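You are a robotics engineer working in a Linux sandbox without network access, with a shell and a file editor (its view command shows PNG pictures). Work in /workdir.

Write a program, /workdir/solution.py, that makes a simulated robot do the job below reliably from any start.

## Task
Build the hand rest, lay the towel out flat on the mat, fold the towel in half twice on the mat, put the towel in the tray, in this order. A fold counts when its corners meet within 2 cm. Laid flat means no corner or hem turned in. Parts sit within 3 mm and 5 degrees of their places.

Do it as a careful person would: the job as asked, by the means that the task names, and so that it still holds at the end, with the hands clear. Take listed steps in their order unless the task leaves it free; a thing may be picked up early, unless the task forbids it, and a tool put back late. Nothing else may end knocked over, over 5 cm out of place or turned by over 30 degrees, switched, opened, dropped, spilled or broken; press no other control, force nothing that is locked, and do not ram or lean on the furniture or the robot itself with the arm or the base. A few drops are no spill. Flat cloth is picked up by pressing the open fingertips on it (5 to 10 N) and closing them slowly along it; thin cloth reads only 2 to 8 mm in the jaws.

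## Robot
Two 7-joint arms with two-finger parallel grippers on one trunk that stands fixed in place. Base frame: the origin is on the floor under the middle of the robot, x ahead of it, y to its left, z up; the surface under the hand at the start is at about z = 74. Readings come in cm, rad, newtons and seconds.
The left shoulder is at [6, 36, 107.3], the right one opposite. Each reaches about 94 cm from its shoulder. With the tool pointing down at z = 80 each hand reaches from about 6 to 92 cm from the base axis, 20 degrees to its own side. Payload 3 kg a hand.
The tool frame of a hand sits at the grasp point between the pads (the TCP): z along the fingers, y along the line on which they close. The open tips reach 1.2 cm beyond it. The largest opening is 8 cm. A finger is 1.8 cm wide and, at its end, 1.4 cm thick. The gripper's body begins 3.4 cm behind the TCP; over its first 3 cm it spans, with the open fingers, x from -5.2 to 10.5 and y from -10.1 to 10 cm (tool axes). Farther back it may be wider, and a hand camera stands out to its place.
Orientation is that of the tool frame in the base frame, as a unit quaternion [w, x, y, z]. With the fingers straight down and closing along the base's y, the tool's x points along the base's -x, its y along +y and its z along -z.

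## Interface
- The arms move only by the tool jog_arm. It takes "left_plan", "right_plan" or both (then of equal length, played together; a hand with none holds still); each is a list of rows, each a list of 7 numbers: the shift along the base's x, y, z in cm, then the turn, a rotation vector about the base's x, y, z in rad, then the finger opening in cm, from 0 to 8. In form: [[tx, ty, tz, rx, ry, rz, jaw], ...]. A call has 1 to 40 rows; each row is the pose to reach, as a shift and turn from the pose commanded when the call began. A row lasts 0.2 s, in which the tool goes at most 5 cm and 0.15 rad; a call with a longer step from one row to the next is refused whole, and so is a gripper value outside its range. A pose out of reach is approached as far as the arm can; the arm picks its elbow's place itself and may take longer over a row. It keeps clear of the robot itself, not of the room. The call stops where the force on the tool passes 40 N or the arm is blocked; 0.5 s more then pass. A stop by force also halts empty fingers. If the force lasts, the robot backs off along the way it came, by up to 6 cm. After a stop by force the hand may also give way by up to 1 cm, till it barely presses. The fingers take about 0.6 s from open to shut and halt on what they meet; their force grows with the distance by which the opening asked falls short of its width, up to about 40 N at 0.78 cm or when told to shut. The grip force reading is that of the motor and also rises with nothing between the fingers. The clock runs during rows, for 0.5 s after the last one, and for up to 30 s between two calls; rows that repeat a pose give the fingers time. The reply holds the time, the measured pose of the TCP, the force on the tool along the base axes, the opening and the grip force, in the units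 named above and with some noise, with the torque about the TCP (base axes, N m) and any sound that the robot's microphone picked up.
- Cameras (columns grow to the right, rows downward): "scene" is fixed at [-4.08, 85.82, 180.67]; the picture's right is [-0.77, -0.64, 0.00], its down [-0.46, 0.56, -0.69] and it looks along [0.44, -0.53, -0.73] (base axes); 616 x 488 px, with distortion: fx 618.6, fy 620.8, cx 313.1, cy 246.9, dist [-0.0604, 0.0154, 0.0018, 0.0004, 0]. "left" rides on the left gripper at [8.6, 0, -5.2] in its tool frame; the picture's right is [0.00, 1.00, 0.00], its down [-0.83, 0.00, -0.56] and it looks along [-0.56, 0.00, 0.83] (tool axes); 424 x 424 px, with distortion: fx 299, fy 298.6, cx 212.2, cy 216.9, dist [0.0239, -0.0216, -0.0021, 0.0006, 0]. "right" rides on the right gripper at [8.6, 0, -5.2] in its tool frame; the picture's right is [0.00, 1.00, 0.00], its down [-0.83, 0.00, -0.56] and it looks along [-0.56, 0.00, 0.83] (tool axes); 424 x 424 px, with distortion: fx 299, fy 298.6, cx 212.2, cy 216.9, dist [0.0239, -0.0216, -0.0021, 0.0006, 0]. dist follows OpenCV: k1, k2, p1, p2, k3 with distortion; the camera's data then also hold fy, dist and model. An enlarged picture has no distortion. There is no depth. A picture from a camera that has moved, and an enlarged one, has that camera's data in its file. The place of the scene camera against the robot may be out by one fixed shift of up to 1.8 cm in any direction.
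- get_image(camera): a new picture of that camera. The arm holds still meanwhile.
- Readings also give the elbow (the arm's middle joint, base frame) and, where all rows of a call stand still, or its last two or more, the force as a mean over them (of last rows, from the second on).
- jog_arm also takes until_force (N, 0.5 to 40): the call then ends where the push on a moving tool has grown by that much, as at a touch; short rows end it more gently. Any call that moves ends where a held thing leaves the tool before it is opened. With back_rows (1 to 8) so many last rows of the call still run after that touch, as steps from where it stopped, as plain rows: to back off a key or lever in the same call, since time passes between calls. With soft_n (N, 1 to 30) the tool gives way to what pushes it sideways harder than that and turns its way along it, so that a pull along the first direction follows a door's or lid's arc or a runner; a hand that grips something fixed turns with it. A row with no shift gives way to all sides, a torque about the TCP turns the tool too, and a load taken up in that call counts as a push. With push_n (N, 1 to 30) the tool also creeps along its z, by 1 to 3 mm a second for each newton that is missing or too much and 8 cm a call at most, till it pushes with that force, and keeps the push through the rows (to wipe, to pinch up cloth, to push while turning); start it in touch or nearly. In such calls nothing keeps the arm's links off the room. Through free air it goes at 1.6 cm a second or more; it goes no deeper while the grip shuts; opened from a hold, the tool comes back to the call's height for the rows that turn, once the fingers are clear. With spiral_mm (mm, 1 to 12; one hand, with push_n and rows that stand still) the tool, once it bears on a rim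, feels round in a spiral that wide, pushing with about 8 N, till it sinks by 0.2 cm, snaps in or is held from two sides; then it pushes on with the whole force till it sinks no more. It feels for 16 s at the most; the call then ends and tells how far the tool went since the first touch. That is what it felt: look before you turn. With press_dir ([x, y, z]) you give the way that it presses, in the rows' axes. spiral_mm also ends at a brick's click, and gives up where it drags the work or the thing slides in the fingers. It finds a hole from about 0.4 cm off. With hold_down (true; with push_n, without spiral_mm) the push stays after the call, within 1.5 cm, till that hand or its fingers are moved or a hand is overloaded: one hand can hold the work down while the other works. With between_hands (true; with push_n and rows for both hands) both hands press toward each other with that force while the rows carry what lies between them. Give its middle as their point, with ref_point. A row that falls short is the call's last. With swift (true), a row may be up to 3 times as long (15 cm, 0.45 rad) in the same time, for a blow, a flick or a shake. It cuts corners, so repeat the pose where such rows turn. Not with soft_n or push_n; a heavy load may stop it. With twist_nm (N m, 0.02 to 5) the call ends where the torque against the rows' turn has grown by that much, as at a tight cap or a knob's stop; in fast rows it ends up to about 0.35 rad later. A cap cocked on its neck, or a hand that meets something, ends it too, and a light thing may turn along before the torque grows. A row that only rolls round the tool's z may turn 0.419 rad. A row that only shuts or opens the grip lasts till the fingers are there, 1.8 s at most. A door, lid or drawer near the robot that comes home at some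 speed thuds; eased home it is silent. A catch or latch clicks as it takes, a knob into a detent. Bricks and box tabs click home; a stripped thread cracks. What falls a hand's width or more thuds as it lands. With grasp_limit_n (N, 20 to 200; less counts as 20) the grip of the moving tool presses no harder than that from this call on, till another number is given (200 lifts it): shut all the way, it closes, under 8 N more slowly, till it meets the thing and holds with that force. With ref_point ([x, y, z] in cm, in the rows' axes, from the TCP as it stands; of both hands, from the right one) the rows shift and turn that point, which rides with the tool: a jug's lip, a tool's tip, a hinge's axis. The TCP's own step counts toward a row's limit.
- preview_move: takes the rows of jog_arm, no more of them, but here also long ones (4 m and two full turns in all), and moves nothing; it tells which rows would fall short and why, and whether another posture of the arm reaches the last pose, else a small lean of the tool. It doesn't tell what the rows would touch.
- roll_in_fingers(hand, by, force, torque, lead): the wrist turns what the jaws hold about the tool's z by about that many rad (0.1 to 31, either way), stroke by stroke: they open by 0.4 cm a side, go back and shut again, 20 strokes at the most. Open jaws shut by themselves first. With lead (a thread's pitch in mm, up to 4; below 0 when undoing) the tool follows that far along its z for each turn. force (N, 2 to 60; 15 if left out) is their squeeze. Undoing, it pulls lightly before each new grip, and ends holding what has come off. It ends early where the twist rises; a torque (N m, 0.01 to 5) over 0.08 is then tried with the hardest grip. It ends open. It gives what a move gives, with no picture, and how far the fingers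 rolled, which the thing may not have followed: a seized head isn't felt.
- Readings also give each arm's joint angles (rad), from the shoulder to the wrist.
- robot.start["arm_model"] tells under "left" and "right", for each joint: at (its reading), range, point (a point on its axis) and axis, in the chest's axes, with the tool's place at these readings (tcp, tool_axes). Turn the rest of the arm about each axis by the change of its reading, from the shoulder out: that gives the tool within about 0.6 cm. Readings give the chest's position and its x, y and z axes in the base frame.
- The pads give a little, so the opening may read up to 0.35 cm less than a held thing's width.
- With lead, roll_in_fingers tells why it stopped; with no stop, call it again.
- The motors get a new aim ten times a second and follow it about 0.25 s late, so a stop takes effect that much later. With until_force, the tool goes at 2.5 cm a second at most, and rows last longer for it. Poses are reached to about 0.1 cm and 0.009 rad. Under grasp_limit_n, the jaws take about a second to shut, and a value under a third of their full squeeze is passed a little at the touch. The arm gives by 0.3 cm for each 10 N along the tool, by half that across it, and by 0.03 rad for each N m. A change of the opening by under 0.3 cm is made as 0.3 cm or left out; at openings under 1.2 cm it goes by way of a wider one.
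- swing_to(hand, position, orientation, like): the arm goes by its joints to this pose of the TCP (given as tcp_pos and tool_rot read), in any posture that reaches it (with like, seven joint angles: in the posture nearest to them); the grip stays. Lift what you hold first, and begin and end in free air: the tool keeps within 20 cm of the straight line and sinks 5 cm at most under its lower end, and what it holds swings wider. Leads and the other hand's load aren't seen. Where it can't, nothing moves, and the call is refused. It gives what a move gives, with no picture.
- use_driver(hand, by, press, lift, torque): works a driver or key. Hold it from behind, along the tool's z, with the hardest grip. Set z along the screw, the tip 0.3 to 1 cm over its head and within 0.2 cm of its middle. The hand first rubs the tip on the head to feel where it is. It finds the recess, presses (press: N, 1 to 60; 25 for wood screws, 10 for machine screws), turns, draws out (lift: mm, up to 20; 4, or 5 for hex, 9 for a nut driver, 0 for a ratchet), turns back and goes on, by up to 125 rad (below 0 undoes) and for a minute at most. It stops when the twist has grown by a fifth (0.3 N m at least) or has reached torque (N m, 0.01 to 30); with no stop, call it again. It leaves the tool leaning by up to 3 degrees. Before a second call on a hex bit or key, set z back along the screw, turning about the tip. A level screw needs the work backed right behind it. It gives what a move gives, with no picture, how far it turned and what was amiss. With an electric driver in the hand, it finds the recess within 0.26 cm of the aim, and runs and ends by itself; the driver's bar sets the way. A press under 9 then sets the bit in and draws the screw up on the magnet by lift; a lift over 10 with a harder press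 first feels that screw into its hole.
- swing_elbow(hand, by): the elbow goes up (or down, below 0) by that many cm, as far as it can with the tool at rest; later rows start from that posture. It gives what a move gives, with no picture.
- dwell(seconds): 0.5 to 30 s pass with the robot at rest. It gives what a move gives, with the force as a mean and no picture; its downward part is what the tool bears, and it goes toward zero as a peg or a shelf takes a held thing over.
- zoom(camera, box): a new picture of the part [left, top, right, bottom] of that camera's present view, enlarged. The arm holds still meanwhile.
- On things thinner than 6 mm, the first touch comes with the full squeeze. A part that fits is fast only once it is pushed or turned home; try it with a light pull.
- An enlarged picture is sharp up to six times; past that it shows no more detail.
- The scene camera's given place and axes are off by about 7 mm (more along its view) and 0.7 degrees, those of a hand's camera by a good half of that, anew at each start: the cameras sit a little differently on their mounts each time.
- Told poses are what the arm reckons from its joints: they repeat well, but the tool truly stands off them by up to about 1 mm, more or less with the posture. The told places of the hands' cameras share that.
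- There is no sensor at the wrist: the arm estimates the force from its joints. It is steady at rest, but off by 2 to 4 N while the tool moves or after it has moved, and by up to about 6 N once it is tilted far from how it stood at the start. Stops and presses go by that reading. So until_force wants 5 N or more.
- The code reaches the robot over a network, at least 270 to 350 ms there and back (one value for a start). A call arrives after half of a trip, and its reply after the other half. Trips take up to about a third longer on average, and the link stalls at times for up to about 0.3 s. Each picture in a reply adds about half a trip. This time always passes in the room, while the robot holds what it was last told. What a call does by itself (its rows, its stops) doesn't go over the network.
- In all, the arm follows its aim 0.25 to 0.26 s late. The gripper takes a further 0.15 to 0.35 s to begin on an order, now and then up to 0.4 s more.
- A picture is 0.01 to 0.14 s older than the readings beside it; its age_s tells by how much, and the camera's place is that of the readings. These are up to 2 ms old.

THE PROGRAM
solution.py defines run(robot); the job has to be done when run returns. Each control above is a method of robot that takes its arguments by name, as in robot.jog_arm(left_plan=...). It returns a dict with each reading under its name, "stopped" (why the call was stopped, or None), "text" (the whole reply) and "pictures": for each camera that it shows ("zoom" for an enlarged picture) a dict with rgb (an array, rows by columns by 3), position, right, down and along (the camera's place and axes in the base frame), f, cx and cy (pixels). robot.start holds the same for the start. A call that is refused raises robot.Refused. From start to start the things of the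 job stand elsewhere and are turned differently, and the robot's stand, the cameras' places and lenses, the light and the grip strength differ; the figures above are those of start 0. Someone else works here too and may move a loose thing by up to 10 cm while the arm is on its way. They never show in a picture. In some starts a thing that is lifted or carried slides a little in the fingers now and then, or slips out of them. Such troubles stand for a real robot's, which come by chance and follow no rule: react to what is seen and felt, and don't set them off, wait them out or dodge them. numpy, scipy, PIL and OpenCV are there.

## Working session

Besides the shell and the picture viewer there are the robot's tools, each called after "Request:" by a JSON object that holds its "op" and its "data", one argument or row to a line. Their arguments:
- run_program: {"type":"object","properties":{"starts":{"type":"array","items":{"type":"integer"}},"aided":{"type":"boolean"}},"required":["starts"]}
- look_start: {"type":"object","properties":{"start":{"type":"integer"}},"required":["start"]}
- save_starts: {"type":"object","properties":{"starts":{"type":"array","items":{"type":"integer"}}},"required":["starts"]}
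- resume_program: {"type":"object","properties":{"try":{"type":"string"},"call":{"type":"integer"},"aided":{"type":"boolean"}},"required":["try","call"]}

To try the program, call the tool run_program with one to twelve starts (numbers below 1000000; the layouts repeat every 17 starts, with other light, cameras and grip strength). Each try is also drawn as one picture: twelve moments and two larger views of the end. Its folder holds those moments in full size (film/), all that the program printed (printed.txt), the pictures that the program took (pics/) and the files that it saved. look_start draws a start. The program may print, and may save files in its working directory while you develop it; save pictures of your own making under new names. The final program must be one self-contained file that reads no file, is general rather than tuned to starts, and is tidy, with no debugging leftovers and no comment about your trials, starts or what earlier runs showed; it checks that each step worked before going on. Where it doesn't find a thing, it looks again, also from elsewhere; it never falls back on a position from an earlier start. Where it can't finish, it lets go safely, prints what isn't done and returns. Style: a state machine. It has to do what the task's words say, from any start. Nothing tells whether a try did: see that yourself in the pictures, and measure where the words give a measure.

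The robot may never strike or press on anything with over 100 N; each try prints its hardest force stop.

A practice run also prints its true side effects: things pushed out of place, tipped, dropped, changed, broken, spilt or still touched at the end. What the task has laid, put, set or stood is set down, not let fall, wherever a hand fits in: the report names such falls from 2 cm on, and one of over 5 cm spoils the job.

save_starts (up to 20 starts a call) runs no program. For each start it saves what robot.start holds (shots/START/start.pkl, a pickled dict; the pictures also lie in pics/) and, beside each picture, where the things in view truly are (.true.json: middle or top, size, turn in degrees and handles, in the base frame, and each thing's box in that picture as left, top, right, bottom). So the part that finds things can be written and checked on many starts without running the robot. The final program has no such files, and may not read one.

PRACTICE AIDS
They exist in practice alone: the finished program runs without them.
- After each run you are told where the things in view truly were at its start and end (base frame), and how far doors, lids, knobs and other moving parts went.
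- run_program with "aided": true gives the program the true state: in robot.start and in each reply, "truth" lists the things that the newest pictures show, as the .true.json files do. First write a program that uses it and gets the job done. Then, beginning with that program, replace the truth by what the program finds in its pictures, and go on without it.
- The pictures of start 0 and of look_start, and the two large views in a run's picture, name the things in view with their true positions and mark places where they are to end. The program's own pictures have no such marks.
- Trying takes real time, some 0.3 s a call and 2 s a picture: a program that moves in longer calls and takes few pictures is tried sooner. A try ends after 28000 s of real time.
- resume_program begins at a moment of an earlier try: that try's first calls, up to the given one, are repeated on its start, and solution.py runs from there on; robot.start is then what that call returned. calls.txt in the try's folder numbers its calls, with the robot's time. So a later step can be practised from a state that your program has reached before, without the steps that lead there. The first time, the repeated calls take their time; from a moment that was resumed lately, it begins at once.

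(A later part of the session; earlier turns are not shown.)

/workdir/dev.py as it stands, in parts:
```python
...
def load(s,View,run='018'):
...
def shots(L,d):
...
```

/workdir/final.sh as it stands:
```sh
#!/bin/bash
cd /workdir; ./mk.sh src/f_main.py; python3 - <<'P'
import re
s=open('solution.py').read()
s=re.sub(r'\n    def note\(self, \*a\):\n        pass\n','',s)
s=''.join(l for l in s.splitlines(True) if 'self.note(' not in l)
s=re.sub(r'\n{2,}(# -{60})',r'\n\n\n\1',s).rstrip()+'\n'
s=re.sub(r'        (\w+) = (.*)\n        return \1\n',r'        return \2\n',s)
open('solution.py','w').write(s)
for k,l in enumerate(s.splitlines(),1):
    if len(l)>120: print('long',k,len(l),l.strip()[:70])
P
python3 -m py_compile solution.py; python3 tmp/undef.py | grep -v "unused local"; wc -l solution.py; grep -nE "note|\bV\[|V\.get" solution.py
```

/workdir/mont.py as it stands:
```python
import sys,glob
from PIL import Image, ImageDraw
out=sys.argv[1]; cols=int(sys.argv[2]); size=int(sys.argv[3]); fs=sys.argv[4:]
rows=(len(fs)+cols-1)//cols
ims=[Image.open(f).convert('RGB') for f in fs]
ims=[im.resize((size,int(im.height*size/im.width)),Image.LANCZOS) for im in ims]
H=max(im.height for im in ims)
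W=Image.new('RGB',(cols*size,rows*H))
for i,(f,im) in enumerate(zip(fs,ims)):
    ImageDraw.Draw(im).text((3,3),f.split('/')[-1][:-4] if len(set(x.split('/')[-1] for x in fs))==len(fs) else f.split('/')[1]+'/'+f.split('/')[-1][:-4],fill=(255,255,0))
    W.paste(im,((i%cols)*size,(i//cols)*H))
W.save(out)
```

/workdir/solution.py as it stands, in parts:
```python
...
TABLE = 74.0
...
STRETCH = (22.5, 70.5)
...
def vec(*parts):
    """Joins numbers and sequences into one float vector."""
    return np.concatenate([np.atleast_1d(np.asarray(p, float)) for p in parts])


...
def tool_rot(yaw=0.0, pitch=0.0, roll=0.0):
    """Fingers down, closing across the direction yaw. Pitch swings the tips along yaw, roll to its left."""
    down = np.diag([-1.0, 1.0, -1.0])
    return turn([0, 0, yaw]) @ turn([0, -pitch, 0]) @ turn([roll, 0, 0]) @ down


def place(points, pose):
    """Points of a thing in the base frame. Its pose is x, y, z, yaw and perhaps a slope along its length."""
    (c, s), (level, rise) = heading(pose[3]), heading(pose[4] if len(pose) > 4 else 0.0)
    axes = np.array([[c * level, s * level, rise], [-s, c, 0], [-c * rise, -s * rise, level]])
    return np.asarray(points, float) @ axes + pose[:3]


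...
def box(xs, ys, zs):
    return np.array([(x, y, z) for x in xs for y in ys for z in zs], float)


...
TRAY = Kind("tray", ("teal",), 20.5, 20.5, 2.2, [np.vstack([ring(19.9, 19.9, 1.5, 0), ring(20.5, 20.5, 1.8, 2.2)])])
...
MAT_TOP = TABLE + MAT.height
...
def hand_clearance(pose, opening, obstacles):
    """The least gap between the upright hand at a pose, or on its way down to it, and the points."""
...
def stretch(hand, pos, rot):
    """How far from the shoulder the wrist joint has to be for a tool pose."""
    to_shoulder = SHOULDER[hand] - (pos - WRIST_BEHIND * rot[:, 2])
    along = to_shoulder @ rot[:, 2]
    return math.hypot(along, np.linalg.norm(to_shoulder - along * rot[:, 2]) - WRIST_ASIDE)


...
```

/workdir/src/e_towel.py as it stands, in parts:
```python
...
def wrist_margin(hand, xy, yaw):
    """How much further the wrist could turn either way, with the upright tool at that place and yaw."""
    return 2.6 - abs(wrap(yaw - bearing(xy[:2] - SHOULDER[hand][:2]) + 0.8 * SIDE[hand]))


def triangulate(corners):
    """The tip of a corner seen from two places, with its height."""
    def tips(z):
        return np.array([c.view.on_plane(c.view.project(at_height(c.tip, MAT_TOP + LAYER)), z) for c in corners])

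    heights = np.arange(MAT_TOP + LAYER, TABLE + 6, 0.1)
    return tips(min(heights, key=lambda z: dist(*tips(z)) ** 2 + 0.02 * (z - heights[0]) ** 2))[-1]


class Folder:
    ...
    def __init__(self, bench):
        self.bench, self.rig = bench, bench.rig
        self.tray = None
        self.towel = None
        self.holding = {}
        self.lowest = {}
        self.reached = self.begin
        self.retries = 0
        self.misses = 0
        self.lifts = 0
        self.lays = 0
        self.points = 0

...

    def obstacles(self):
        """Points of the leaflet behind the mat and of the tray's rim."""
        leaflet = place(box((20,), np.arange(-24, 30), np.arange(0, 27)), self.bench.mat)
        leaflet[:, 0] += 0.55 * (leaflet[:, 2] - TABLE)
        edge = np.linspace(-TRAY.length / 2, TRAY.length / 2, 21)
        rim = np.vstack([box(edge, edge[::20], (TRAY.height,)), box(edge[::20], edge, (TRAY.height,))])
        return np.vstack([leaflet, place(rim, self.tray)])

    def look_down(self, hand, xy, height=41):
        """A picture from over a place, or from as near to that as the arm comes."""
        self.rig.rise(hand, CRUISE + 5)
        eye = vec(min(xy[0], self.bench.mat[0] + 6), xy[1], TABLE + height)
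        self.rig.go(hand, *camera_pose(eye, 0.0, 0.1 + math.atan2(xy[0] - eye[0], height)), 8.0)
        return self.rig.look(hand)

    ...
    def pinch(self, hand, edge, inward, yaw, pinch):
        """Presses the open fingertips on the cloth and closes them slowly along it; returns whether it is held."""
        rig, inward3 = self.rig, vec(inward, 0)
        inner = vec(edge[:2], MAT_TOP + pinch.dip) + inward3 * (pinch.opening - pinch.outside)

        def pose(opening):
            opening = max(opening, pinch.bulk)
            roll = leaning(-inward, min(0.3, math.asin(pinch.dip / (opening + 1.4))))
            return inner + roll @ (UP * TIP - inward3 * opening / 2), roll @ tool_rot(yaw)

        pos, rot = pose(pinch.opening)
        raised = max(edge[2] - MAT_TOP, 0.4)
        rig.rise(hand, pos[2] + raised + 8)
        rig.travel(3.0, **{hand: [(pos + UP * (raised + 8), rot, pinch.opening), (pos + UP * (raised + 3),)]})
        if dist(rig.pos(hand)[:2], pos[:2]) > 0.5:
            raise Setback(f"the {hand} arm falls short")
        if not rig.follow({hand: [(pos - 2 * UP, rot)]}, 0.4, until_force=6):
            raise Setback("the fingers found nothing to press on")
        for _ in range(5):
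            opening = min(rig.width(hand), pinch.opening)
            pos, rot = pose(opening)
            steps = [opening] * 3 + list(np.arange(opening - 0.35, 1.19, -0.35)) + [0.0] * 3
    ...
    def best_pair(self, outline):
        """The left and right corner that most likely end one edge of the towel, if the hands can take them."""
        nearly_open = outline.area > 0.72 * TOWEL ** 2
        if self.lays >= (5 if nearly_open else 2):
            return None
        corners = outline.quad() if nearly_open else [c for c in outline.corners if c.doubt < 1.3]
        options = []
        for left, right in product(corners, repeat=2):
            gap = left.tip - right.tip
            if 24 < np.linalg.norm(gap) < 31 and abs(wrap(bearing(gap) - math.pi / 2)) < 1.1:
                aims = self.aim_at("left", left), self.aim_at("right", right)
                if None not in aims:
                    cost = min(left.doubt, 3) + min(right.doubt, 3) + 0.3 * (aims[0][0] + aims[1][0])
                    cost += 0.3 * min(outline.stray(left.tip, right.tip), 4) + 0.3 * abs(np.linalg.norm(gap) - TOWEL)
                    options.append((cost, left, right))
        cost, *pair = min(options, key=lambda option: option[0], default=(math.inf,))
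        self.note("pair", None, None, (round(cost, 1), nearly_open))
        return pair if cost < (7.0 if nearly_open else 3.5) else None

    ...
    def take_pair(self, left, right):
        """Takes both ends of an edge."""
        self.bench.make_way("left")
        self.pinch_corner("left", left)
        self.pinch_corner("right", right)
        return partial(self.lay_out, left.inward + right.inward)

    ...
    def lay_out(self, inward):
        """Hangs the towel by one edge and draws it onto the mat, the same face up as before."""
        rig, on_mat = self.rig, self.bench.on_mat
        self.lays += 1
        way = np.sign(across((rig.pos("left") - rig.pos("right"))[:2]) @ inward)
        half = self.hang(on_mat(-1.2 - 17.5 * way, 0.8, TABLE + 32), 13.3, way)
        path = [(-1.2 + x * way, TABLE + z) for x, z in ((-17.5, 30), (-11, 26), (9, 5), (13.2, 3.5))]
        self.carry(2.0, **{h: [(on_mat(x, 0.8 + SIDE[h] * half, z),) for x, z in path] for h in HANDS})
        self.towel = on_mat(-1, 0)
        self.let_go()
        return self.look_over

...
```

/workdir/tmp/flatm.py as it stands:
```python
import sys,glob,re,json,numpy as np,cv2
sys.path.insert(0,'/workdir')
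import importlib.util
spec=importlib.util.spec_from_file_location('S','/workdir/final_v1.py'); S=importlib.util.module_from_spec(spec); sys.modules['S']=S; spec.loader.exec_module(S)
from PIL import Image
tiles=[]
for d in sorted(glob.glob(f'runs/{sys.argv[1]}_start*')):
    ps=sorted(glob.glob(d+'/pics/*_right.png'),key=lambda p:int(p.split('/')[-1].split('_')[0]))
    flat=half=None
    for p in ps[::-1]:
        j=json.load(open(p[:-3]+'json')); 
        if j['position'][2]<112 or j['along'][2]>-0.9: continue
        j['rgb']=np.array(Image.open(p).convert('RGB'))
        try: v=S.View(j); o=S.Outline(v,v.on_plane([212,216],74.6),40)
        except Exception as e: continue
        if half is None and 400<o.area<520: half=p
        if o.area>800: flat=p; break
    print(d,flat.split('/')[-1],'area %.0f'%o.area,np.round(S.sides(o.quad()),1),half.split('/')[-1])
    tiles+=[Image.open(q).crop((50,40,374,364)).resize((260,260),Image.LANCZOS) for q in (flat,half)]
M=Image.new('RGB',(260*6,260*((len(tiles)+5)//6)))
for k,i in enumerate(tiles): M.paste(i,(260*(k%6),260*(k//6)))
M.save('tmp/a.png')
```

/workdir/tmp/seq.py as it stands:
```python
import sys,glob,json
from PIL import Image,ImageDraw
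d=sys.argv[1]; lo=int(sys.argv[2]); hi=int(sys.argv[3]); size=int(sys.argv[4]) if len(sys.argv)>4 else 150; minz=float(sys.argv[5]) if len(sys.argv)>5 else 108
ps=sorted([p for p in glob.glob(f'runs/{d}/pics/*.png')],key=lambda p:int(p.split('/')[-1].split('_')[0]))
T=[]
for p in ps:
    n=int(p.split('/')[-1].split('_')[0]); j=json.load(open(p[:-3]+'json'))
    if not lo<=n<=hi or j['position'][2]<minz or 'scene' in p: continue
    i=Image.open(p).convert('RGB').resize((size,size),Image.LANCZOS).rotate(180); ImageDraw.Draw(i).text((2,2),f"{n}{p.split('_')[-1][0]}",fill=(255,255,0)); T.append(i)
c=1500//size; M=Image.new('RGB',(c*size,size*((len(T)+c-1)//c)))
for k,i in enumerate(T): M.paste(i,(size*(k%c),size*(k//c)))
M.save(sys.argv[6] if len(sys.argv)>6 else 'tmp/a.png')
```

Request:
{"op": "run_program", "data": {
  "starts": [112,113,114,115,116,117,118,119,120,121,122,123]
}}

```text
start 112: the program ran to its end; ended at 940 s after 431 calls; force stops 1, the hardest at 40 N; side effects: none; picture: runs/051_start112/film.png
truly, at the start (base frame, cm): hand rest foot middle [67.4, 39.6, 75.4], turned -73.0 degrees; hand rest leg middle [41.8, 46.3, 77.1], turned 5.0 degrees; hand rest leg middle [38.9, 28.4, 77.1], turned -50.0 degrees; hand rest cradle middle [48.0, 38.9, 75.3], turned -91.0 degrees; hand rest cushion middle [55.8, 40.1, 75.5], turned -97.0 degrees; towel middle [74.1, -24.8, 76.0], its own corners [[63.8, -29.9, 75.4], [73.2, -22.5, 74.3], [68.9, -19.1, 74.5], [77.4, -32.3, 77.0]], 27% lying open; mat top [53.5, 7.4, 74.2], turned 90.0 degrees; tray top [48.2, -23.5, 74.4], turned -89.0 degrees; tray middle [48.2, -23.5, 75.1], turned -89.0 degrees; hand rest leaflet middle [88.2, 24.9, 87.3], turned -81.0 degrees
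truly, at the end (base frame, cm): hand rest foot middle [62.3, 45.7, 75.4], turned -161.0 degrees; hand rest cradle middle [62.3, 45.7, 81.7], turned -160.0 degrees; hand rest cushion middle [62.3, 45.7, 83.7], turned -160.0 degrees; towel middle [48.3, -23.1, 75.7], its own corners [[41.6, -15.8, 75.3], [41.3, -15.7, 75.9], [41.0, -16.9, 76.6], [41.8, -16.0, 74.7]], 25% lying open; mat top [53.5, 7.4, 74.2], turned 90.0 degrees; tray top [48.2, -23.5, 74.4], turned -89.0 degrees
Looking again: the cradle has been moved
Looking again: the pinch did not take the corner
The job is done.

start 113: the program ran to its end; ended at 775 s after 347 calls; force stops 0; side effects: none; picture: runs/051_start113/film.png
truly, at the start (base frame, cm): hand rest foot middle [67.3, 19.6, 75.5], turned -72.0 degrees; hand rest leg middle [64.0, 37.8, 77.1], turned 37.0 degrees; hand rest leg middle [38.4, 20.7, 77.1], turned 20.0 degrees; hand rest cradle middle [46.2, 27.9, 75.3], turned -89.0 degrees; hand rest cushion middle [53.2, 28.0, 75.5], turned -88.0 degrees; towel middle [70.5, -35.3, 76.2], its own corners [[66.9, -44.3, 74.3], [71.1, -31.7, 74.3], [63.2, -32.7, 75.6], [84.1, -31.7, 74.3]], 30% lying open; mat top [53.5, -2.6, 74.2], turned 90.0 degrees; tray top [46.5, -34.6, 74.4], turned -94.0 degrees; tray middle [46.5, -34.6, 75.1], turned -94.0 degrees; hand rest leaflet middle [90.9, 14.9, 87.3], turned -87.0 degrees
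truly, at the end (base frame, cm): hand rest foot middle [61.8, 35.2, 75.4], turned -162.0 degrees; hand rest leg middle [55.4, 33.2, 78.5], turned -44.0 degrees; hand rest leg middle [68.3, 37.4, 78.5], turned -63.0 degrees; hand rest cradle middle [61.8, 35.3, 81.7], turned -162.0 degrees; hand rest cushion middle [61.9, 35.4, 83.7], turned -162.0 degrees; towel middle [46.7, -33.8, 75.6], its own corners [[40.7, -25.7, 75.3], [40.5, -25.4, 75.8], [40.5, -26.5, 76.5], [40.7, -26.0, 74.7]], 26% lying open; mat top [53.5, -2.6, 74.2], turned 90.0 degrees; tray top [46.5, -34.6, 74.4], turned -94.0 degrees; tray middle [46.5, -34.6, 75.1], turned -94.0 degrees
truly, parts that move: light switch rocker turns from -7 (shut) to 7 (open) degrees: 7 at the start, 7 to 7 on the way, 7 at the end
The job is done.

start 114: the program ran to its end; ended at 743 s after 357 calls; force stops 0; side effects: none; picture: runs/051_start114/film.png
truly, at the start (base frame, cm): hand rest foot middle [65.4, 28.1, 75.4], turned -69.0 degrees; hand rest leg middle [36.9, 27.8, 77.1], turned -88.0 degrees; hand rest leg middle [39.8, 37.0, 77.1], turned -105.0 degrees; hand rest cradle middle [45.8, 29.1, 75.3], turned -89.0 degrees; hand rest cushion middle [53.2, 26.1, 75.5], turned 88.0 degrees; towel middle [77.5, -33.3, 76.3], its own corners [[72.1, -42.0, 74.3], [80.5, -30.4, 74.3], [68.9, -24.7, 74.3], [90.0, -36.3, 74.3]], 31% lying open; mat top [53.5, -2.6, 74.2], turned 90.0 degrees; tray top [45.2, -33.8, 74.4], turned -92.0 degrees; tray middle [45.2, -33.8, 75.1], turned -92.0 degrees
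truly, at the end (base frame, cm): hand rest foot middle [62.3, 35.5, 75.4], turned -161.0 degrees; hand rest leg middle [68.7, 37.7, 78.5], turned 180.0 degrees; hand rest leg middle [55.9, 33.2, 78.5], turned 165.0 degrees; hand rest cradle middle [62.4, 35.5, 81.7], turned -160.0 degrees; hand rest cushion middle [62.4, 35.5, 83.7], turned 20.0 degrees; towel middle [45.1, -33.6, 75.7], its own corners [[38.8, -26.2, 75.2], [38.1, -26.1, 75.8], [37.8, -27.2, 76.7], [38.6, -26.4, 74.7]], 26% lying open; mat top [53.5, -2.6, 74.2], turned 90.0 degrees; tray top [45.2, -33.8, 74.4], turned -92.0 degrees; tray middle [45.2, -33.8, 75.1], turned -92.0 degrees
truly, parts that move: light switch rocker turns from -7 (shut) to 7 (open) degrees: 7 at the start, 7 to 7 on the way, 7 at the end
The job is done.

start 115: the program ran to its end; ended at 1217 s after 511 calls; force stops 0; side effects: none; picture: runs/051_start115/film.png
truly, at the start (base frame, cm): hand rest foot middle [68.5, 30.2, 75.5], turned -115.0 degrees; hand rest leg middle [38.6, 44.0, 77.1], turned -77.0 degrees; hand rest leg middle [34.6, 35.2, 77.1], turned 10.0 degrees; hand rest cradle middle [46.1, 36.9, 75.3], turned -87.0 degrees; hand rest cushion middle [55.8, 39.5, 75.5], turned -95.0 degrees; towel middle [73.1, -22.7, 76.2], its own corners [[66.7, -32.9, 74.4], [71.8, -22.6, 74.3], [66.2, -18.0, 76.2], [84.4, -28.2, 74.3]], 30% lying open; mat top [53.5, 7.4, 74.2], turned 90.0 degrees; tray top [48.6, -23.9, 74.4], turned -82.0 degrees; tray middle [48.6, -23.9, 75.1], turned -82.0 degrees; hand rest leaflet middle [89.2, 17.8, 87.3], turned -87.0 degrees
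truly, at the end (base frame, cm): hand rest foot middle [62.4, 45.0, 75.4], turned -166.0 degrees; hand rest leg middle [69.0, 46.6, 78.5], turned -130.0 degrees; hand rest leg middle [55.8, 43.3, 78.5], turned -42.0 degrees; hand rest cradle middle [62.4, 45.0, 81.7], turned -167.0 degrees; hand rest cushion middle [62.4, 45.0, 83.7], turned -167.0 degrees; towel middle [48.5, -23.9, 75.7], its own corners [[41.0, -17.2, 75.4], [40.2, -18.4, 75.4], [40.5, -18.8, 76.6], [40.6, -18.0, 74.7]], 26% lying open; mat top [53.5, 7.4, 74.2], turned 90.0 degrees; tray top [48.6, -23.9, 74.4], turned -82.0 degrees
truly, parts that move: light switch rocker turns from -7 (shut) to 7 (open) degrees: 7 at the start, 7 to 7 on the way, 7 at the end
Looking again: the pinch did not take the corner
The job is done.

start 116: the program ran to its end; ended at 1568 s after 649 calls; force stops 0; side effects: none; picture: runs/051_start116/film.png
truly, at the start (base frame, cm): hand rest foot middle [65.0, 38.8, 75.4], turned -96.0 degrees; hand rest leg middle [36.7, 30.8, 77.1], turned -120.0 degrees; hand rest leg middle [38.2, 41.3, 77.1], turned 100.0 degrees; hand rest cradle middle [45.7, 39.0, 75.3], turned -91.0 degrees; hand rest cushion middle [54.7, 38.5, 75.5], turned -83.0 degrees; towel middle [73.6, -16.5, 76.3], its own corners [[68.1, -25.5, 74.3], [74.7, -14.6, 74.3], [67.5, -2.7, 76.5], [87.3, -14.3, 74.3]], 35% lying open; mat top [53.5, 7.4, 74.2], turned 90.0 degrees; tray top [50.5, -24.0, 74.4], turned -90.0 degrees; tray middle [50.5, -24.0, 75.1], turned -90.0 degrees
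truly, at the end (base frame, cm): hand rest foot middle [62.4, 45.3, 75.4], turned -162.0 degrees; hand rest leg middle [55.9, 43.1, 78.5], turned 178.0 degrees; hand rest leg middle [68.8, 47.4, 78.5], turned 33.0 degrees; hand rest cradle middle [62.4, 45.3, 81.7], turned -161.0 degrees; hand rest cushion middle [62.4, 45.3, 83.7], turned -161.0 degrees; towel middle [50.7, -24.2, 75.6], its own corners [[44.1, -17.7, 77.0], [44.2, -17.0, 74.7], [44.3, -16.6, 75.2], [43.8, -16.7, 75.7]], 26% lying open; mat top [53.5, 7.4, 74.2], turned 90.0 degrees; tray top [50.5, -24.0, 74.4], turned -90.0 degrees
Looking again: the towel has slipped out
Looking again: the pinch did not take the corner
The job is done.

start 117: the program ran to its end; ended at 1087 s after 474 calls; force stops 1, the hardest at 40 N; side effects: none; picture: runs/051_start117/film.png
truly, at the start (base frame, cm): hand rest foot middle [67.9, 23.3, 75.4], turned 106.0 degrees; hand rest leg middle [38.9, 15.8, 77.1], turned -156.0 degrees; hand rest leg middle [36.8, 31.6, 77.1], turned 30.0 degrees; hand rest cradle middle [46.2, 23.4, 75.3], turned -90.0 degrees; hand rest cushion middle [55.6, 25.2, 75.5], turned -96.0 degrees; towel middle [76.0, -32.6, 76.0], its own corners [[67.4, -39.6, 74.7], [75.1, -30.2, 74.2], [70.7, -27.9, 76.7], [87.9, -38.5, 74.6]], 32% lying open; mat top [53.5, -7.6, 74.2], turned 90.0 degrees; tray top [48.1, -38.3, 74.4], turned -95.0 degrees; tray middle [48.1, -38.3, 75.1], turned -95.0 degrees; hand rest leaflet middle [92.1, 9.2, 87.3], turned -91.0 degrees; light switch rocker middle [103.3, 20.0, 119.3], turned to 7.0 degrees (shut -7.0, open 7.0)
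truly, at the end (base frame, cm): hand rest foot middle [62.6, 30.2, 75.4], turned 19.0 degrees; hand rest leg middle [56.2, 28.0, 78.5], turned 119.0 degrees; hand rest leg middle [69.0, 32.5, 78.5], turned -57.0 degrees; hand rest cradle middle [62.6, 30.2, 81.7], turned -160.0 degrees; hand rest cushion middle [62.7, 30.2, 83.7], turned -160.0 degrees; towel middle [47.9, -37.6, 75.6], its own corners [[41.6, -30.4, 74.7], [41.4, -30.9, 77.0], [41.0, -30.0, 75.9], [41.5, -29.9, 75.3]], 26% lying open; mat top [53.5, -7.6, 74.2], turned 90.0 degrees; tray top [48.1, -38.3, 74.4], turned -95.0 degrees; tray middle [48.1, -38.3, 75.1], turned -95.0 degrees
truly, parts that move: light switch rocker turns from -7 (shut) to 7 (open) degrees: 7 at the start, 7 to 7 on the way, 7 at the end
Looking again: the pinch did not take the edge
The job is done.

start 118: the program ran to its end; ended at 846 s after 374 calls; force stops 1, the hardest at 40 N; side effects: none; picture: runs/051_start118/film.png
truly, at the start (base frame, cm): hand rest foot middle [64.5, 29.4, 75.4], turned -96.0 degrees; hand rest leg middle [38.1, 37.1, 77.1], turned 139.0 degrees; hand rest leg middle [37.5, 21.2, 77.1], turned -6.0 degrees; hand rest cradle middle [46.2, 27.9, 75.3], turned -89.0 degrees; hand rest cushion middle [53.8, 30.1, 75.5], turned -89.0 degrees; towel middle [72.3, -34.1, 75.9], its own corners [[63.5, -42.5, 75.8], [69.9, -32.1, 74.3], [64.6, -22.2, 75.2], [88.2, -36.8, 74.5]], 40% lying open; mat top [53.5, -2.6, 74.2], turned 90.0 degrees; tray top [46.3, -34.0, 74.4], turned -91.0 degrees; tray middle [46.3, -34.0, 75.1], turned -91.0 degrees; hand rest leaflet middle [85.2, 18.4, 87.3], turned -95.0 degrees
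truly, at the end (base frame, cm): hand rest foot middle [62.6, 35.2, 75.4], turned -161.0 degrees; hand rest leg middle [69.1, 37.5, 78.5], turned 75.0 degrees; hand rest leg middle [56.2, 33.0, 78.5], turned -66.0 degrees; hand rest cradle middle [62.7, 35.2, 81.7], turned -161.0 degrees; hand rest cushion middle [62.8, 35.2, 83.7], turned -161.0 degrees; towel middle [46.4, -34.5, 75.7], its own corners [[40.3, -26.4, 75.4], [39.4, -27.3, 75.6], [39.4, -27.7, 76.6], [40.1, -27.1, 74.8]], 26% lying open; mat top [53.5, -2.6, 74.2], turned 90.0 degrees; tray top [46.3, -34.0, 74.4], turned -91.0 degrees; tray middle [46.3, -34.0, 75.1], turned -91.0 degrees
The job is done.

start 119: the program ran to its end; ended at 1791 s after 744 calls; force stops 3, the hardest at 40 N; side effects: none; picture: runs/051_start119/film.png
truly, at the start (base frame, cm): hand rest foot middle [67.7, 39.2, 75.4], turned 112.0 degrees; hand rest leg middle [37.1, 35.8, 77.1], turned -129.0 degrees; hand rest leg middle [49.1, 50.5, 77.1], turned -24.0 degrees; hand rest cradle middle [46.1, 36.1, 75.3], turned 99.0 degrees; hand rest cushion middle [55.4, 37.7, 75.5], turned -90.0 degrees; towel middle [73.8, -25.1, 76.2], its own corners [[65.0, -31.0, 74.7], [72.3, -21.9, 74.3], [71.6, -10.2, 75.7], [85.7, -30.1, 74.8]], 34% lying open; mat top [53.5, 7.4, 74.2], turned 90.0 degrees; tray top [45.8, -25.0, 74.4], turned -93.0 degrees; tray middle [45.8, -25.0, 75.1], turned -93.0 degrees
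truly, at the end (base frame, cm): hand rest foot middle [62.1, 45.4, 75.4], turned 19.0 degrees; hand rest leg middle [68.6, 47.6, 78.5], turned 140.0 degrees; hand rest leg middle [55.7, 43.2, 78.5], turned -117.0 degrees; hand rest cradle middle [62.1, 45.3, 81.7], turned 19.0 degrees; hand rest cushion middle [62.0, 45.3, 83.7], turned -161.0 degrees; towel middle [47.5, -20.9, 75.7], its own corners [[40.8, -13.6, 75.2], [40.9, -14.1, 74.7], [40.5, -14.7, 76.9], [40.5, -13.1, 75.7]], 27% lying open; mat top [53.5, 7.4, 74.2], turned 90.0 degrees; tray top [47.6, -20.4, 74.4], turned -90.0 degrees
truly, parts that move: light switch rocker turns from -7 (shut) to 7 (open) degrees: 7 at the start, 7 to 7 on the way, 7 at the end
Looking again: stopped in row 6 (left hand): the held thing left the tool; the commanded pose is now the measured one
Looking again: the pinch did not take the edge
The job is done.

start 120: the program ran to its end; ended at 964 s after 435 calls; force stops 1, the hardest at 40 N; side effects: none; picture: runs/051_start120/film.png
truly, at the start (base frame, cm): hand rest foot middle [64.4, 28.5, 75.4], turned -90.0 degrees; hand rest leg middle [37.5, 34.6, 77.1], turned 75.0 degrees; hand rest leg middle [37.3, 18.7, 77.1], turned -68.0 degrees; hand rest cradle middle [47.0, 28.7, 75.3], turned -93.0 degrees; hand rest cushion middle [55.8, 29.7, 75.5], turned -85.0 degrees; towel middle [77.6, -28.7, 76.1], its own corners [[70.6, -37.5, 76.2], [75.8, -26.9, 74.2], [70.7, -23.8, 74.8], [82.7, -33.2, 77.6]], 27% lying open; mat top [53.5, -2.6, 74.2], turned 90.0 degrees; tray top [46.6, -34.2, 74.4], turned -91.0 degrees; hand rest leaflet middle [85.3, 11.0, 87.3], turned -76.0 degrees; tray middle [46.6, -34.2, 75.1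], turned -91.0 degrees
truly, at the end (base frame, cm): hand rest foot middle [62.2, 35.4, 75.4], turned -161.0 degrees; hand rest leg middle [68.6, 37.6, 78.5], turned 5.0 degrees; hand rest cradle middle [62.1, 35.4, 81.7], turned -161.0 degrees; hand rest cushion middle [62.1, 35.4, 83.7], turned -160.0 degrees; towel middle [46.6, -33.9, 75.6], its own corners [[40.3, -26.3, 75.2], [39.7, -26.2, 75.6], [39.6, -27.4, 76.9], [39.9, -26.8, 74.7]], 27% lying open; mat top [53.5, -2.6, 74.2], turned 90.0 degrees; tray top [46.6, -34.2, 74.4], turned -91.0 degrees; tray middle [46.6, -34.2, 75.1], turned -91.0 degrees
truly, parts that move: light switch rocker turns from -7 (shut) to 7 (open) degrees: 7 at the start, 7 to 7 on the way, 7 at the end
Looking again: stopped in row 2 (left hand): the force on the tool passed its limit at 40 N (the readings are from after the stop); the commanded pose is now the measured one
The job is done.

start 121: the program ran to its end; ended at 1146 s after 497 calls; force stops 1, the hardest at 40 N; side effects: none; picture: runs/051_start121/film.png
truly, at the start (base frame, cm): hand rest foot middle [59.9, 25.1, 75.4], turned -85.0 degrees; hand rest leg middle [29.7, 30.1, 77.1], turned -113.0 degrees; hand rest leg middle [32.2, 13.2, 77.1], turned -89.0 degrees; hand rest cradle middle [39.5, 26.4, 75.3], turned 110.0 degrees; hand rest cushion middle [51.1, 25.9, 75.5], turned -90.0 degrees; towel middle [69.6, -41.5, 76.1], its own corners [[63.6, -51.1, 77.2], [67.3, -39.6, 74.3], [63.7, -37.3, 74.5], [76.0, -46.3, 77.4]], 27% lying open; mat top [48.5, -7.6, 74.2], turned 90.0 degrees; tray top [41.7, -38.3, 74.4], turned -96.0 degrees; tray middle [41.7, -38.3, 75.1], turned -96.0 degrees; hand rest leaflet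 middle [79.3, 1.2, 87.3], turned -86.0 degrees
truly, at the end (base frame, cm): hand rest foot middle [57.4, 30.4, 75.4], turned -162.0 degrees; hand rest leg middle [63.9, 32.5, 78.5], turned 172.0 degrees; hand rest leg middle [51.0, 28.2, 78.5], turned -162.0 degrees; hand rest cradle middle [57.5, 30.3, 81.7], turned 18.0 degrees; hand rest cushion middle [57.5, 30.3, 83.7], turned -162.0 degrees; towel middle [41.6, -38.2, 75.6], its own corners [[36.0, -30.0, 75.2], [35.1, -30.3, 75.5], [35.1, -31.1, 76.8], [35.7, -30.6, 74.7]], 26% lying open; mat top [48.5, -7.6, 74.2], turned 90.0 degrees; tray top [41.7, -38.3, 74.4], turned -96.0 degrees; tray middle [41.7, -38.3, 75.1], turned -96.0 degrees
truly, parts that move: light switch rocker turns from -7 (shut) to 7 (open) degrees: 7 at the start, 7 to 7 on the way, 7 at the end
Looking again: the fingers found nothing to press on
Looking again: the pinch did not take the corner
The job is done.

start 122: the program ran to its end; ended at 1032 s after 431 calls; force stops 1, the hardest at 40 N; side effects: none; picture: runs/051_start122/film.png
truly, at the start (base frame, cm): hand rest foot middle [66.9, 39.7, 75.4], turned 82.0 degrees; hand rest leg middle [38.4, 39.9, 77.1], turned -93.0 degrees; hand rest leg middle [36.8, 35.4, 77.1], turned -175.0 degrees; hand rest cradle middle [45.4, 37.9, 75.3], turned -96.0 degrees; hand rest cushion middle [56.2, 36.3, 75.5], turned -92.0 degrees; towel middle [66.9, -26.7, 76.4], its own corners [[60.0, -35.4, 74.3], [61.4, -26.7, 75.2], [66.8, -13.1, 74.9], [80.4, -33.0, 74.3]], 36% lying open; mat top [53.5, 7.4, 74.2], turned 90.0 degrees; tray middle [50.4, -22.8, 75.1], turned -89.0 degrees
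truly, at the end (base frame, cm): hand rest foot middle [62.4, 45.5, 75.4], turned 20.0 degrees; hand rest leg middle [68.8, 47.8, 78.5], turned 166.0 degrees; hand rest leg middle [56.0, 43.2, 78.5], turned 124.0 degrees; hand rest cradle middle [62.4, 45.5, 81.7], turned -160.0 degrees; hand rest cushion middle [62.4, 45.5, 83.7], turned -160.0 degrees; towel middle [50.3, -22.5, 75.6], its own corners [[43.3, -15.2, 75.4], [42.8, -15.3, 75.9], [43.1, -16.8, 76.7], [43.4, -15.5, 74.7]], 26% lying open; mat top [53.5, 7.4, 74.2], turned 90.0 degrees; tray top [50.4, -22.8, 74.4], turned -89.0 degrees
truly, parts that move: light switch rocker turns from -7 (shut) to 7 (open) degrees: 7 at the start, 7 to 7 on the way, 7 at the end
Looking again: stopped in row 25 (left hand): the held thing left the tool; the commanded pose is now the measured one
Looking again: the cushion does not go into its place
Looking again: the cushion does not go into its place
The job is done.

start 123: the program ran to its end; ended at 1431 s after 594 calls; force stops 2, the hardest at 40 N; side effects: none; picture: runs/051_start123/film.png
truly, at the start (base frame, cm): hand rest foot middle [71.9, 32.4, 75.5], turned 71.0 degrees; hand rest leg middle [38.8, 27.4, 77.1], turned -44.0 degrees; hand rest leg middle [36.8, 38.9, 77.1], turned 43.0 degrees; hand rest cradle middle [46.2, 37.3, 75.3], turned -87.0 degrees; hand rest cushion middle [57.7, 40.3, 75.5], turned -70.0 degrees; towel middle [68.0, -17.7, 76.0], its own corners [[58.9, -26.4, 75.1], [66.2, -15.4, 74.3], [60.0, -7.9, 74.7], [83.4, -20.2, 74.3]], 35% lying open; mat top [53.5, 7.4, 74.2], turned 90.0 degrees; tray top [45.4, -25.1, 74.4], turned -88.0 degrees; tray middle [45.4, -25.1, 75.1], turned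 -88.0 degrees
truly, at the end (base frame, cm): hand rest foot middle [62.5, 45.1, 75.4], turned 15.0 degrees; hand rest leg middle [69.1, 46.9, 78.5], turned -104.0 degrees; hand rest leg middle [56.0, 43.3, 78.5], turned -14.0 degrees; hand rest cradle middle [62.6, 45.0, 81.7], turned -164.0 degrees; hand rest cushion middle [62.6, 45.1, 83.7], turned -165.0 degrees; towel middle [45.1, -24.9, 75.6], its own corners [[37.8, -18.5, 74.7], [37.9, -18.7, 77.0], [37.5, -18.2, 75.8], [38.4, -17.6, 75.4]], 27% lying open; mat top [53.5, 7.4, 74.2], turned 90.0 degrees; tray top [45.4, -25.2, 74.4], turned -88.0 degrees
The job is done.
```

```bash
cd /workdir
python3 tmp/seq.py 051_start119 230 790 150 108; python3 tmp/flatm.py 051 >/dev/null 2>&1; cp tmp/a.png tmp/flat051.png; python3 tmp/seq.py 051_start119 230 790 150 108
```

```text
(no output)
```

View /workdir/tmp/a.png

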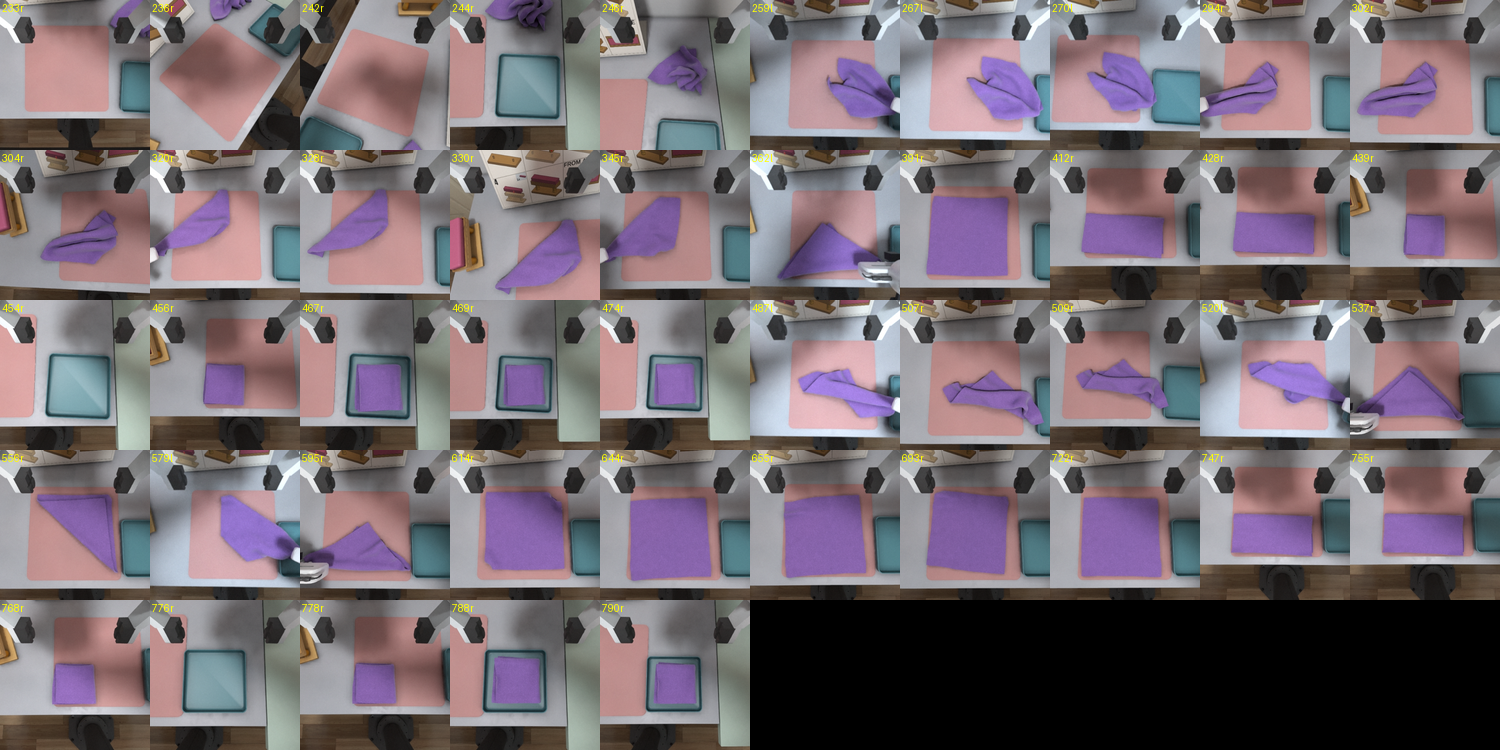

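```bash
cd /workdir && f=$(ls runs/051_start119/pics/*.png | awk -F/ '{split($NF,a,"_"); if (a[1]>=487 && a[1]<=537) print}' | sort -V); python3 mont.py tmp/a.png 4 360 $f; grep -n "def aim(" -A14 src/e_towel.py; grep -n "def regrasp" -A18 src/e_towel.py
```

```text
114:    def aim(self, hand, edge, inward, pinch, swings=(0.0,)):
115-        """The cost, closing direction and yaw of the best way for a hand to pinch an edge; None if there is none."""
116-        options, obstacles = [], self.obstacles()
117-        for swing, face in product(swings, (1, -1)):
118-            along = heading(bearing(inward) + swing)
119-            yaw = bearing(along) + face * SIDE[hand] * math.pi / 2
120-            pose = vec(edge[:2] + along * (pinch.opening / 2 - pinch.outside), MAT_TOP + 1.4, yaw)
121-            margin = wrist_margin(hand, pose, yaw)
122-            if margin > 0.05 and STRETCH[0] - 0.5 < stretch(hand, pose[:3], tool_rot(yaw)) < STRETCH[1] - 0.5:
123-                if hand_clearance(pose, pinch.opening, obstacles) > 0.4:
124-                    options.append((abs(swing) + 0.9 * (face < 0) + max(0.0, 0.3 - margin), along, yaw))
125-        return min(options, key=lambda option: option[0], default=None)
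126-
127-    def aim_at(self, hand, corner, pinch=ONE_LAYER):
128-        return self.aim(hand, corner.tip, corner.inward, pinch, (0.0, -0.35, 0.35, -0.7, 0.7))
312:    def regrasp(self, hand):
313-        """With a corner in hand, takes a second one; with any other point, changes to a corner."""
314-        free, held = OTHER[hand], self.rig.pos(hand)[:2]
315-        outline, neighbours = self.from_held(hand)
316-        tail = outline.farthest(np.linalg.norm(outline.points - held, axis=1))
317-        if dist(tail.tip, held) < 33 or not self.aim_at(free, tail):
318-            self.bench.park(free)
319-            self.carry(2.0, **{hand: [(vec(held, TABLE + 5), tool_rot(self.rig.yaw(hand)))]})
320-            self.let_go()
321-            return partial(self.lift, self.overview(free), lambda c: 0.4 * min(c.doubt, 3) - 0.3 * dist(c.tip, held))
322-        if neighbours and neighbours[0].doubt < 1.0:
323-            self.pinch_corner(free, neighbours[0])
324-            return partial(self.lay_out, neighbours[0].inward)
325-        self.pinch_corner(free, tail)
326-        return partial(self.lay_triangle, free)
327-
328-    def lay_triangle(self, keeper):
329-        """Hangs the towel by two opposite corners and lays it down doubled, the other two corners at its point."""
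330-        on_mat = self.bench.on_mat
```

View /workdir/tmp/a.png

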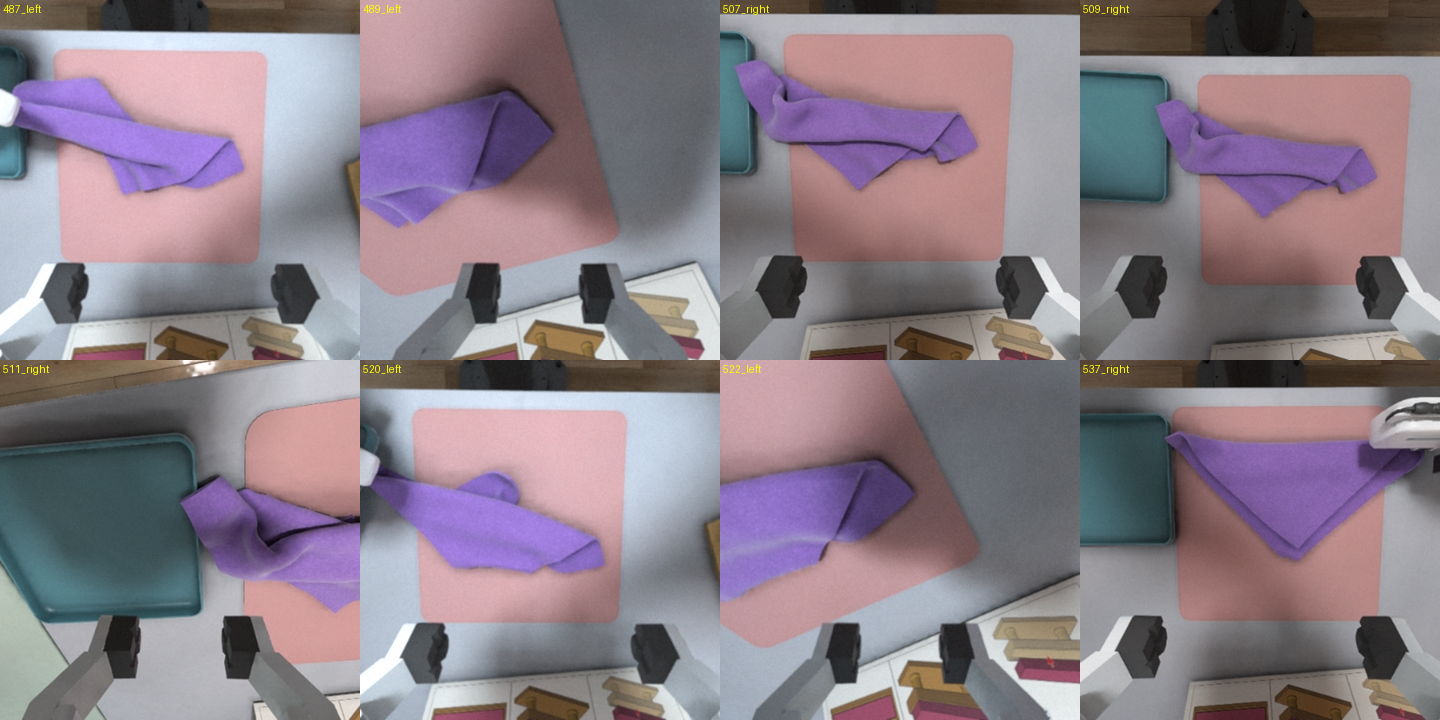

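```bash
cd /workdir && python3 - <<'E'
s=open('src/e_towel.py').read()
old=s[s.index("    def obstacles(self):"):s.index("    def look_down(")]
new='''    def leaflet(self):
        """Points of the nearest place at which the leaflet behind the mat may stand."""
        points = place(box((20,), np.arange(-24, 30), np.arange(0, 27)), self.bench.mat)
        points[:, 0] += 0.55 * (points[:, 2] - TABLE)
        return points

    def rim(self):
        edge = np.linspace(-TRAY.length / 2, TRAY.length / 2, 21)
        ends, top = edge[[0, -1]], (TRAY.height,)
        return place(np.vstack([box(edge, ends, top), box(ends, edge, top)]), self.tray)

'''
s=s.replace(old,new)
s=s.replace('''def triangulate(corners):''','''def pinch_clearance(xy, yaw, pinch, obstacles):
    """How far the hand stays from the points while it pinches. What lies between the fingers would be taken along."""
    pose = vec(xy[:2], MAT_TOP + 1.4, yaw)
    return min(hand_clearance(pose, share * pinch.opening, obstacles) for share in (0, 0.5, 1))


def triangulate(corners):''')
s=s.replace("options, obstacles = [], self.obstacles()","options, obstacles = [], np.vstack([self.leaflet(), self.rim()])")
s=s.replace('''            pose = vec(edge[:2] + along * (pinch.opening / 2 - pinch.outside), MAT_TOP + 1.4, yaw)
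            margin = wrist_margin(hand, pose, yaw)
            if margin > 0.05 and STRETCH[0] - 0.5 < stretch(hand, pose[:3], tool_rot(yaw)) < STRETCH[1] - 0.5:
                if hand_clearance(pose, pinch.opening, obstacles) > 0.4:
''','''            pos = vec(edge[:2] + along * (pinch.opening / 2 - pinch.outside), MAT_TOP + 1.4)
            margin = wrist_margin(hand, pos, yaw)
            if margin > 0.05 and STRETCH[0] - 0.5 < stretch(hand, pos, tool_rot(yaw)) < STRETCH[1] - 0.5:
                if pinch_clearance(pos, yaw, pinch, obstacles) > 0.4:
''')
s=s.replace('''        pos, rot = pose(pinch.opening)
        raised =''','''        pos, rot = pose(pinch.opening)
        if pinch_clearance(pos, yaw, pinch, self.rim()) < 0:
            return False
        raised =''')
s=s.replace("self.lays >= (5 if nearly_open else 2)","self.pairs >= (4 if nearly_open else 1)")
s=s.replace("        self.lays += 1\n","")
s=s.replace('''        """Takes both ends of an edge."""
''','''        """Takes both ends of an edge."""
        self.pairs += 1
''').replace("self.lays","self.pairs")
open('src/e_towel.py','w').write(s)
E
./final.sh; diff solution.py final_v2.py | grep '^<' | head -50; grep -n "obstacles()" src/e_towel.py
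python3 - <<'E'
import glob,json,numpy as np
for d in sorted(glob.glob('/workdir/runs/0[34]*_start*')):
    try: S=json.load(open(d+'/shots.json'))
    except Exception: continue
    out=[]
    for name in ('tray','hand rest leaflet'):
        P=[(s['n'],t['centre'][:2]) for s in S for t in s['truth'] or [] if t['name']==name and 'centre' in t]
        if P:
            D=[np.linalg.norm(np.subtract(p,P[0][1])) for _,p in P]
            if max(D)>0.35: out.append(f"{name} {max(D):.1f} first at {P[int(np.argmax(np.array(D)>0.3))][0]}")
    if out: print(d.split('/')[-1],out)
E
for s in 120 121; do grep -n "swing_to" runs/051_start$s/calls.txt | tr '\n' ' '; echo; done; python3 tmp/seq.py 051_start120 200 480 150 85
```

```text
unused globals {'run'}
unused methods set()
1755 solution.py
< def pinch_clearance(xy, yaw, pinch, obstacles):
<     """How far the hand stays from the points while it pinches. What lies between the fingers would be taken along."""
<     pose = vec(xy[:2], MAT_TOP + 1.4, yaw)
<     return min(hand_clearance(pose, share * pinch.opening, obstacles) for share in (0, 0.5, 1))
< 
< 
<         self.pairs = 0
<     def leaflet(self):
<         """Points of the nearest place at which the leaflet behind the mat may stand."""
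<         points = place(box((20,), np.arange(-24, 30), np.arange(0, 27)), self.bench.mat)
<         points[:, 0] += 0.55 * (points[:, 2] - TABLE)
<         return points
< 
<     def rim(self):
<         ends, top = edge[[0, -1]], (TRAY.height,)
<         return place(np.vstack([box(edge, ends, top), box(ends, edge, top)]), self.tray)
<         options, obstacles = [], np.vstack([self.leaflet(), self.rim()])
<             pos = vec(edge[:2] + along * (pinch.opening / 2 - pinch.outside), MAT_TOP + 1.4)
<             margin = wrist_margin(hand, pos, yaw)
<             if margin > 0.05 and STRETCH[0] - 0.5 < stretch(hand, pos, tool_rot(yaw)) < STRETCH[1] - 0.5:
<                 if pinch_clearance(pos, yaw, pinch, obstacles) > 0.4:
<         if pinch_clearance(pos, yaw, pinch, self.rim()) < 0:
<             return False
<             self.lifts = self.pairs = 0
<         if self.pairs >= (4 if nearly_open else 1):
<         self.lifts, self.pairs, options = self.lifts + 1, 0, []
<         self.pairs += 1
031_start3 ['tray 1.1 first at 254']
033_start3 ['tray 0.8 first at 250']
036_start7 ['tray 1.3 first at 57']
041_start7 ['tray 0.4 first at 13']
042_start7 ['tray 0.5 first at 13']
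044_start6 ['tray 1.1 first at 273']
35:35 64.7 s swing_to 59:59 123.7 s swing_to 83:83 179.2 s swing_to 143:143 297.2 s swing_to 173:173 370.4 s swing_to 204:204 436.4 s swing_to 216:216 459.0 s swing_to 357:357 802.5 s swing_to 360:360 815.2 s swing_to 435:435 964.0 s swing_to 
148:148 318.4 s swing_to 179:179 386.0 s swing_to 243:243 535.2 s swing_to 288:288 661.0 s swing_to 413:413 966.8 s swing_to 475:475 1106.1 s swing_to 
```

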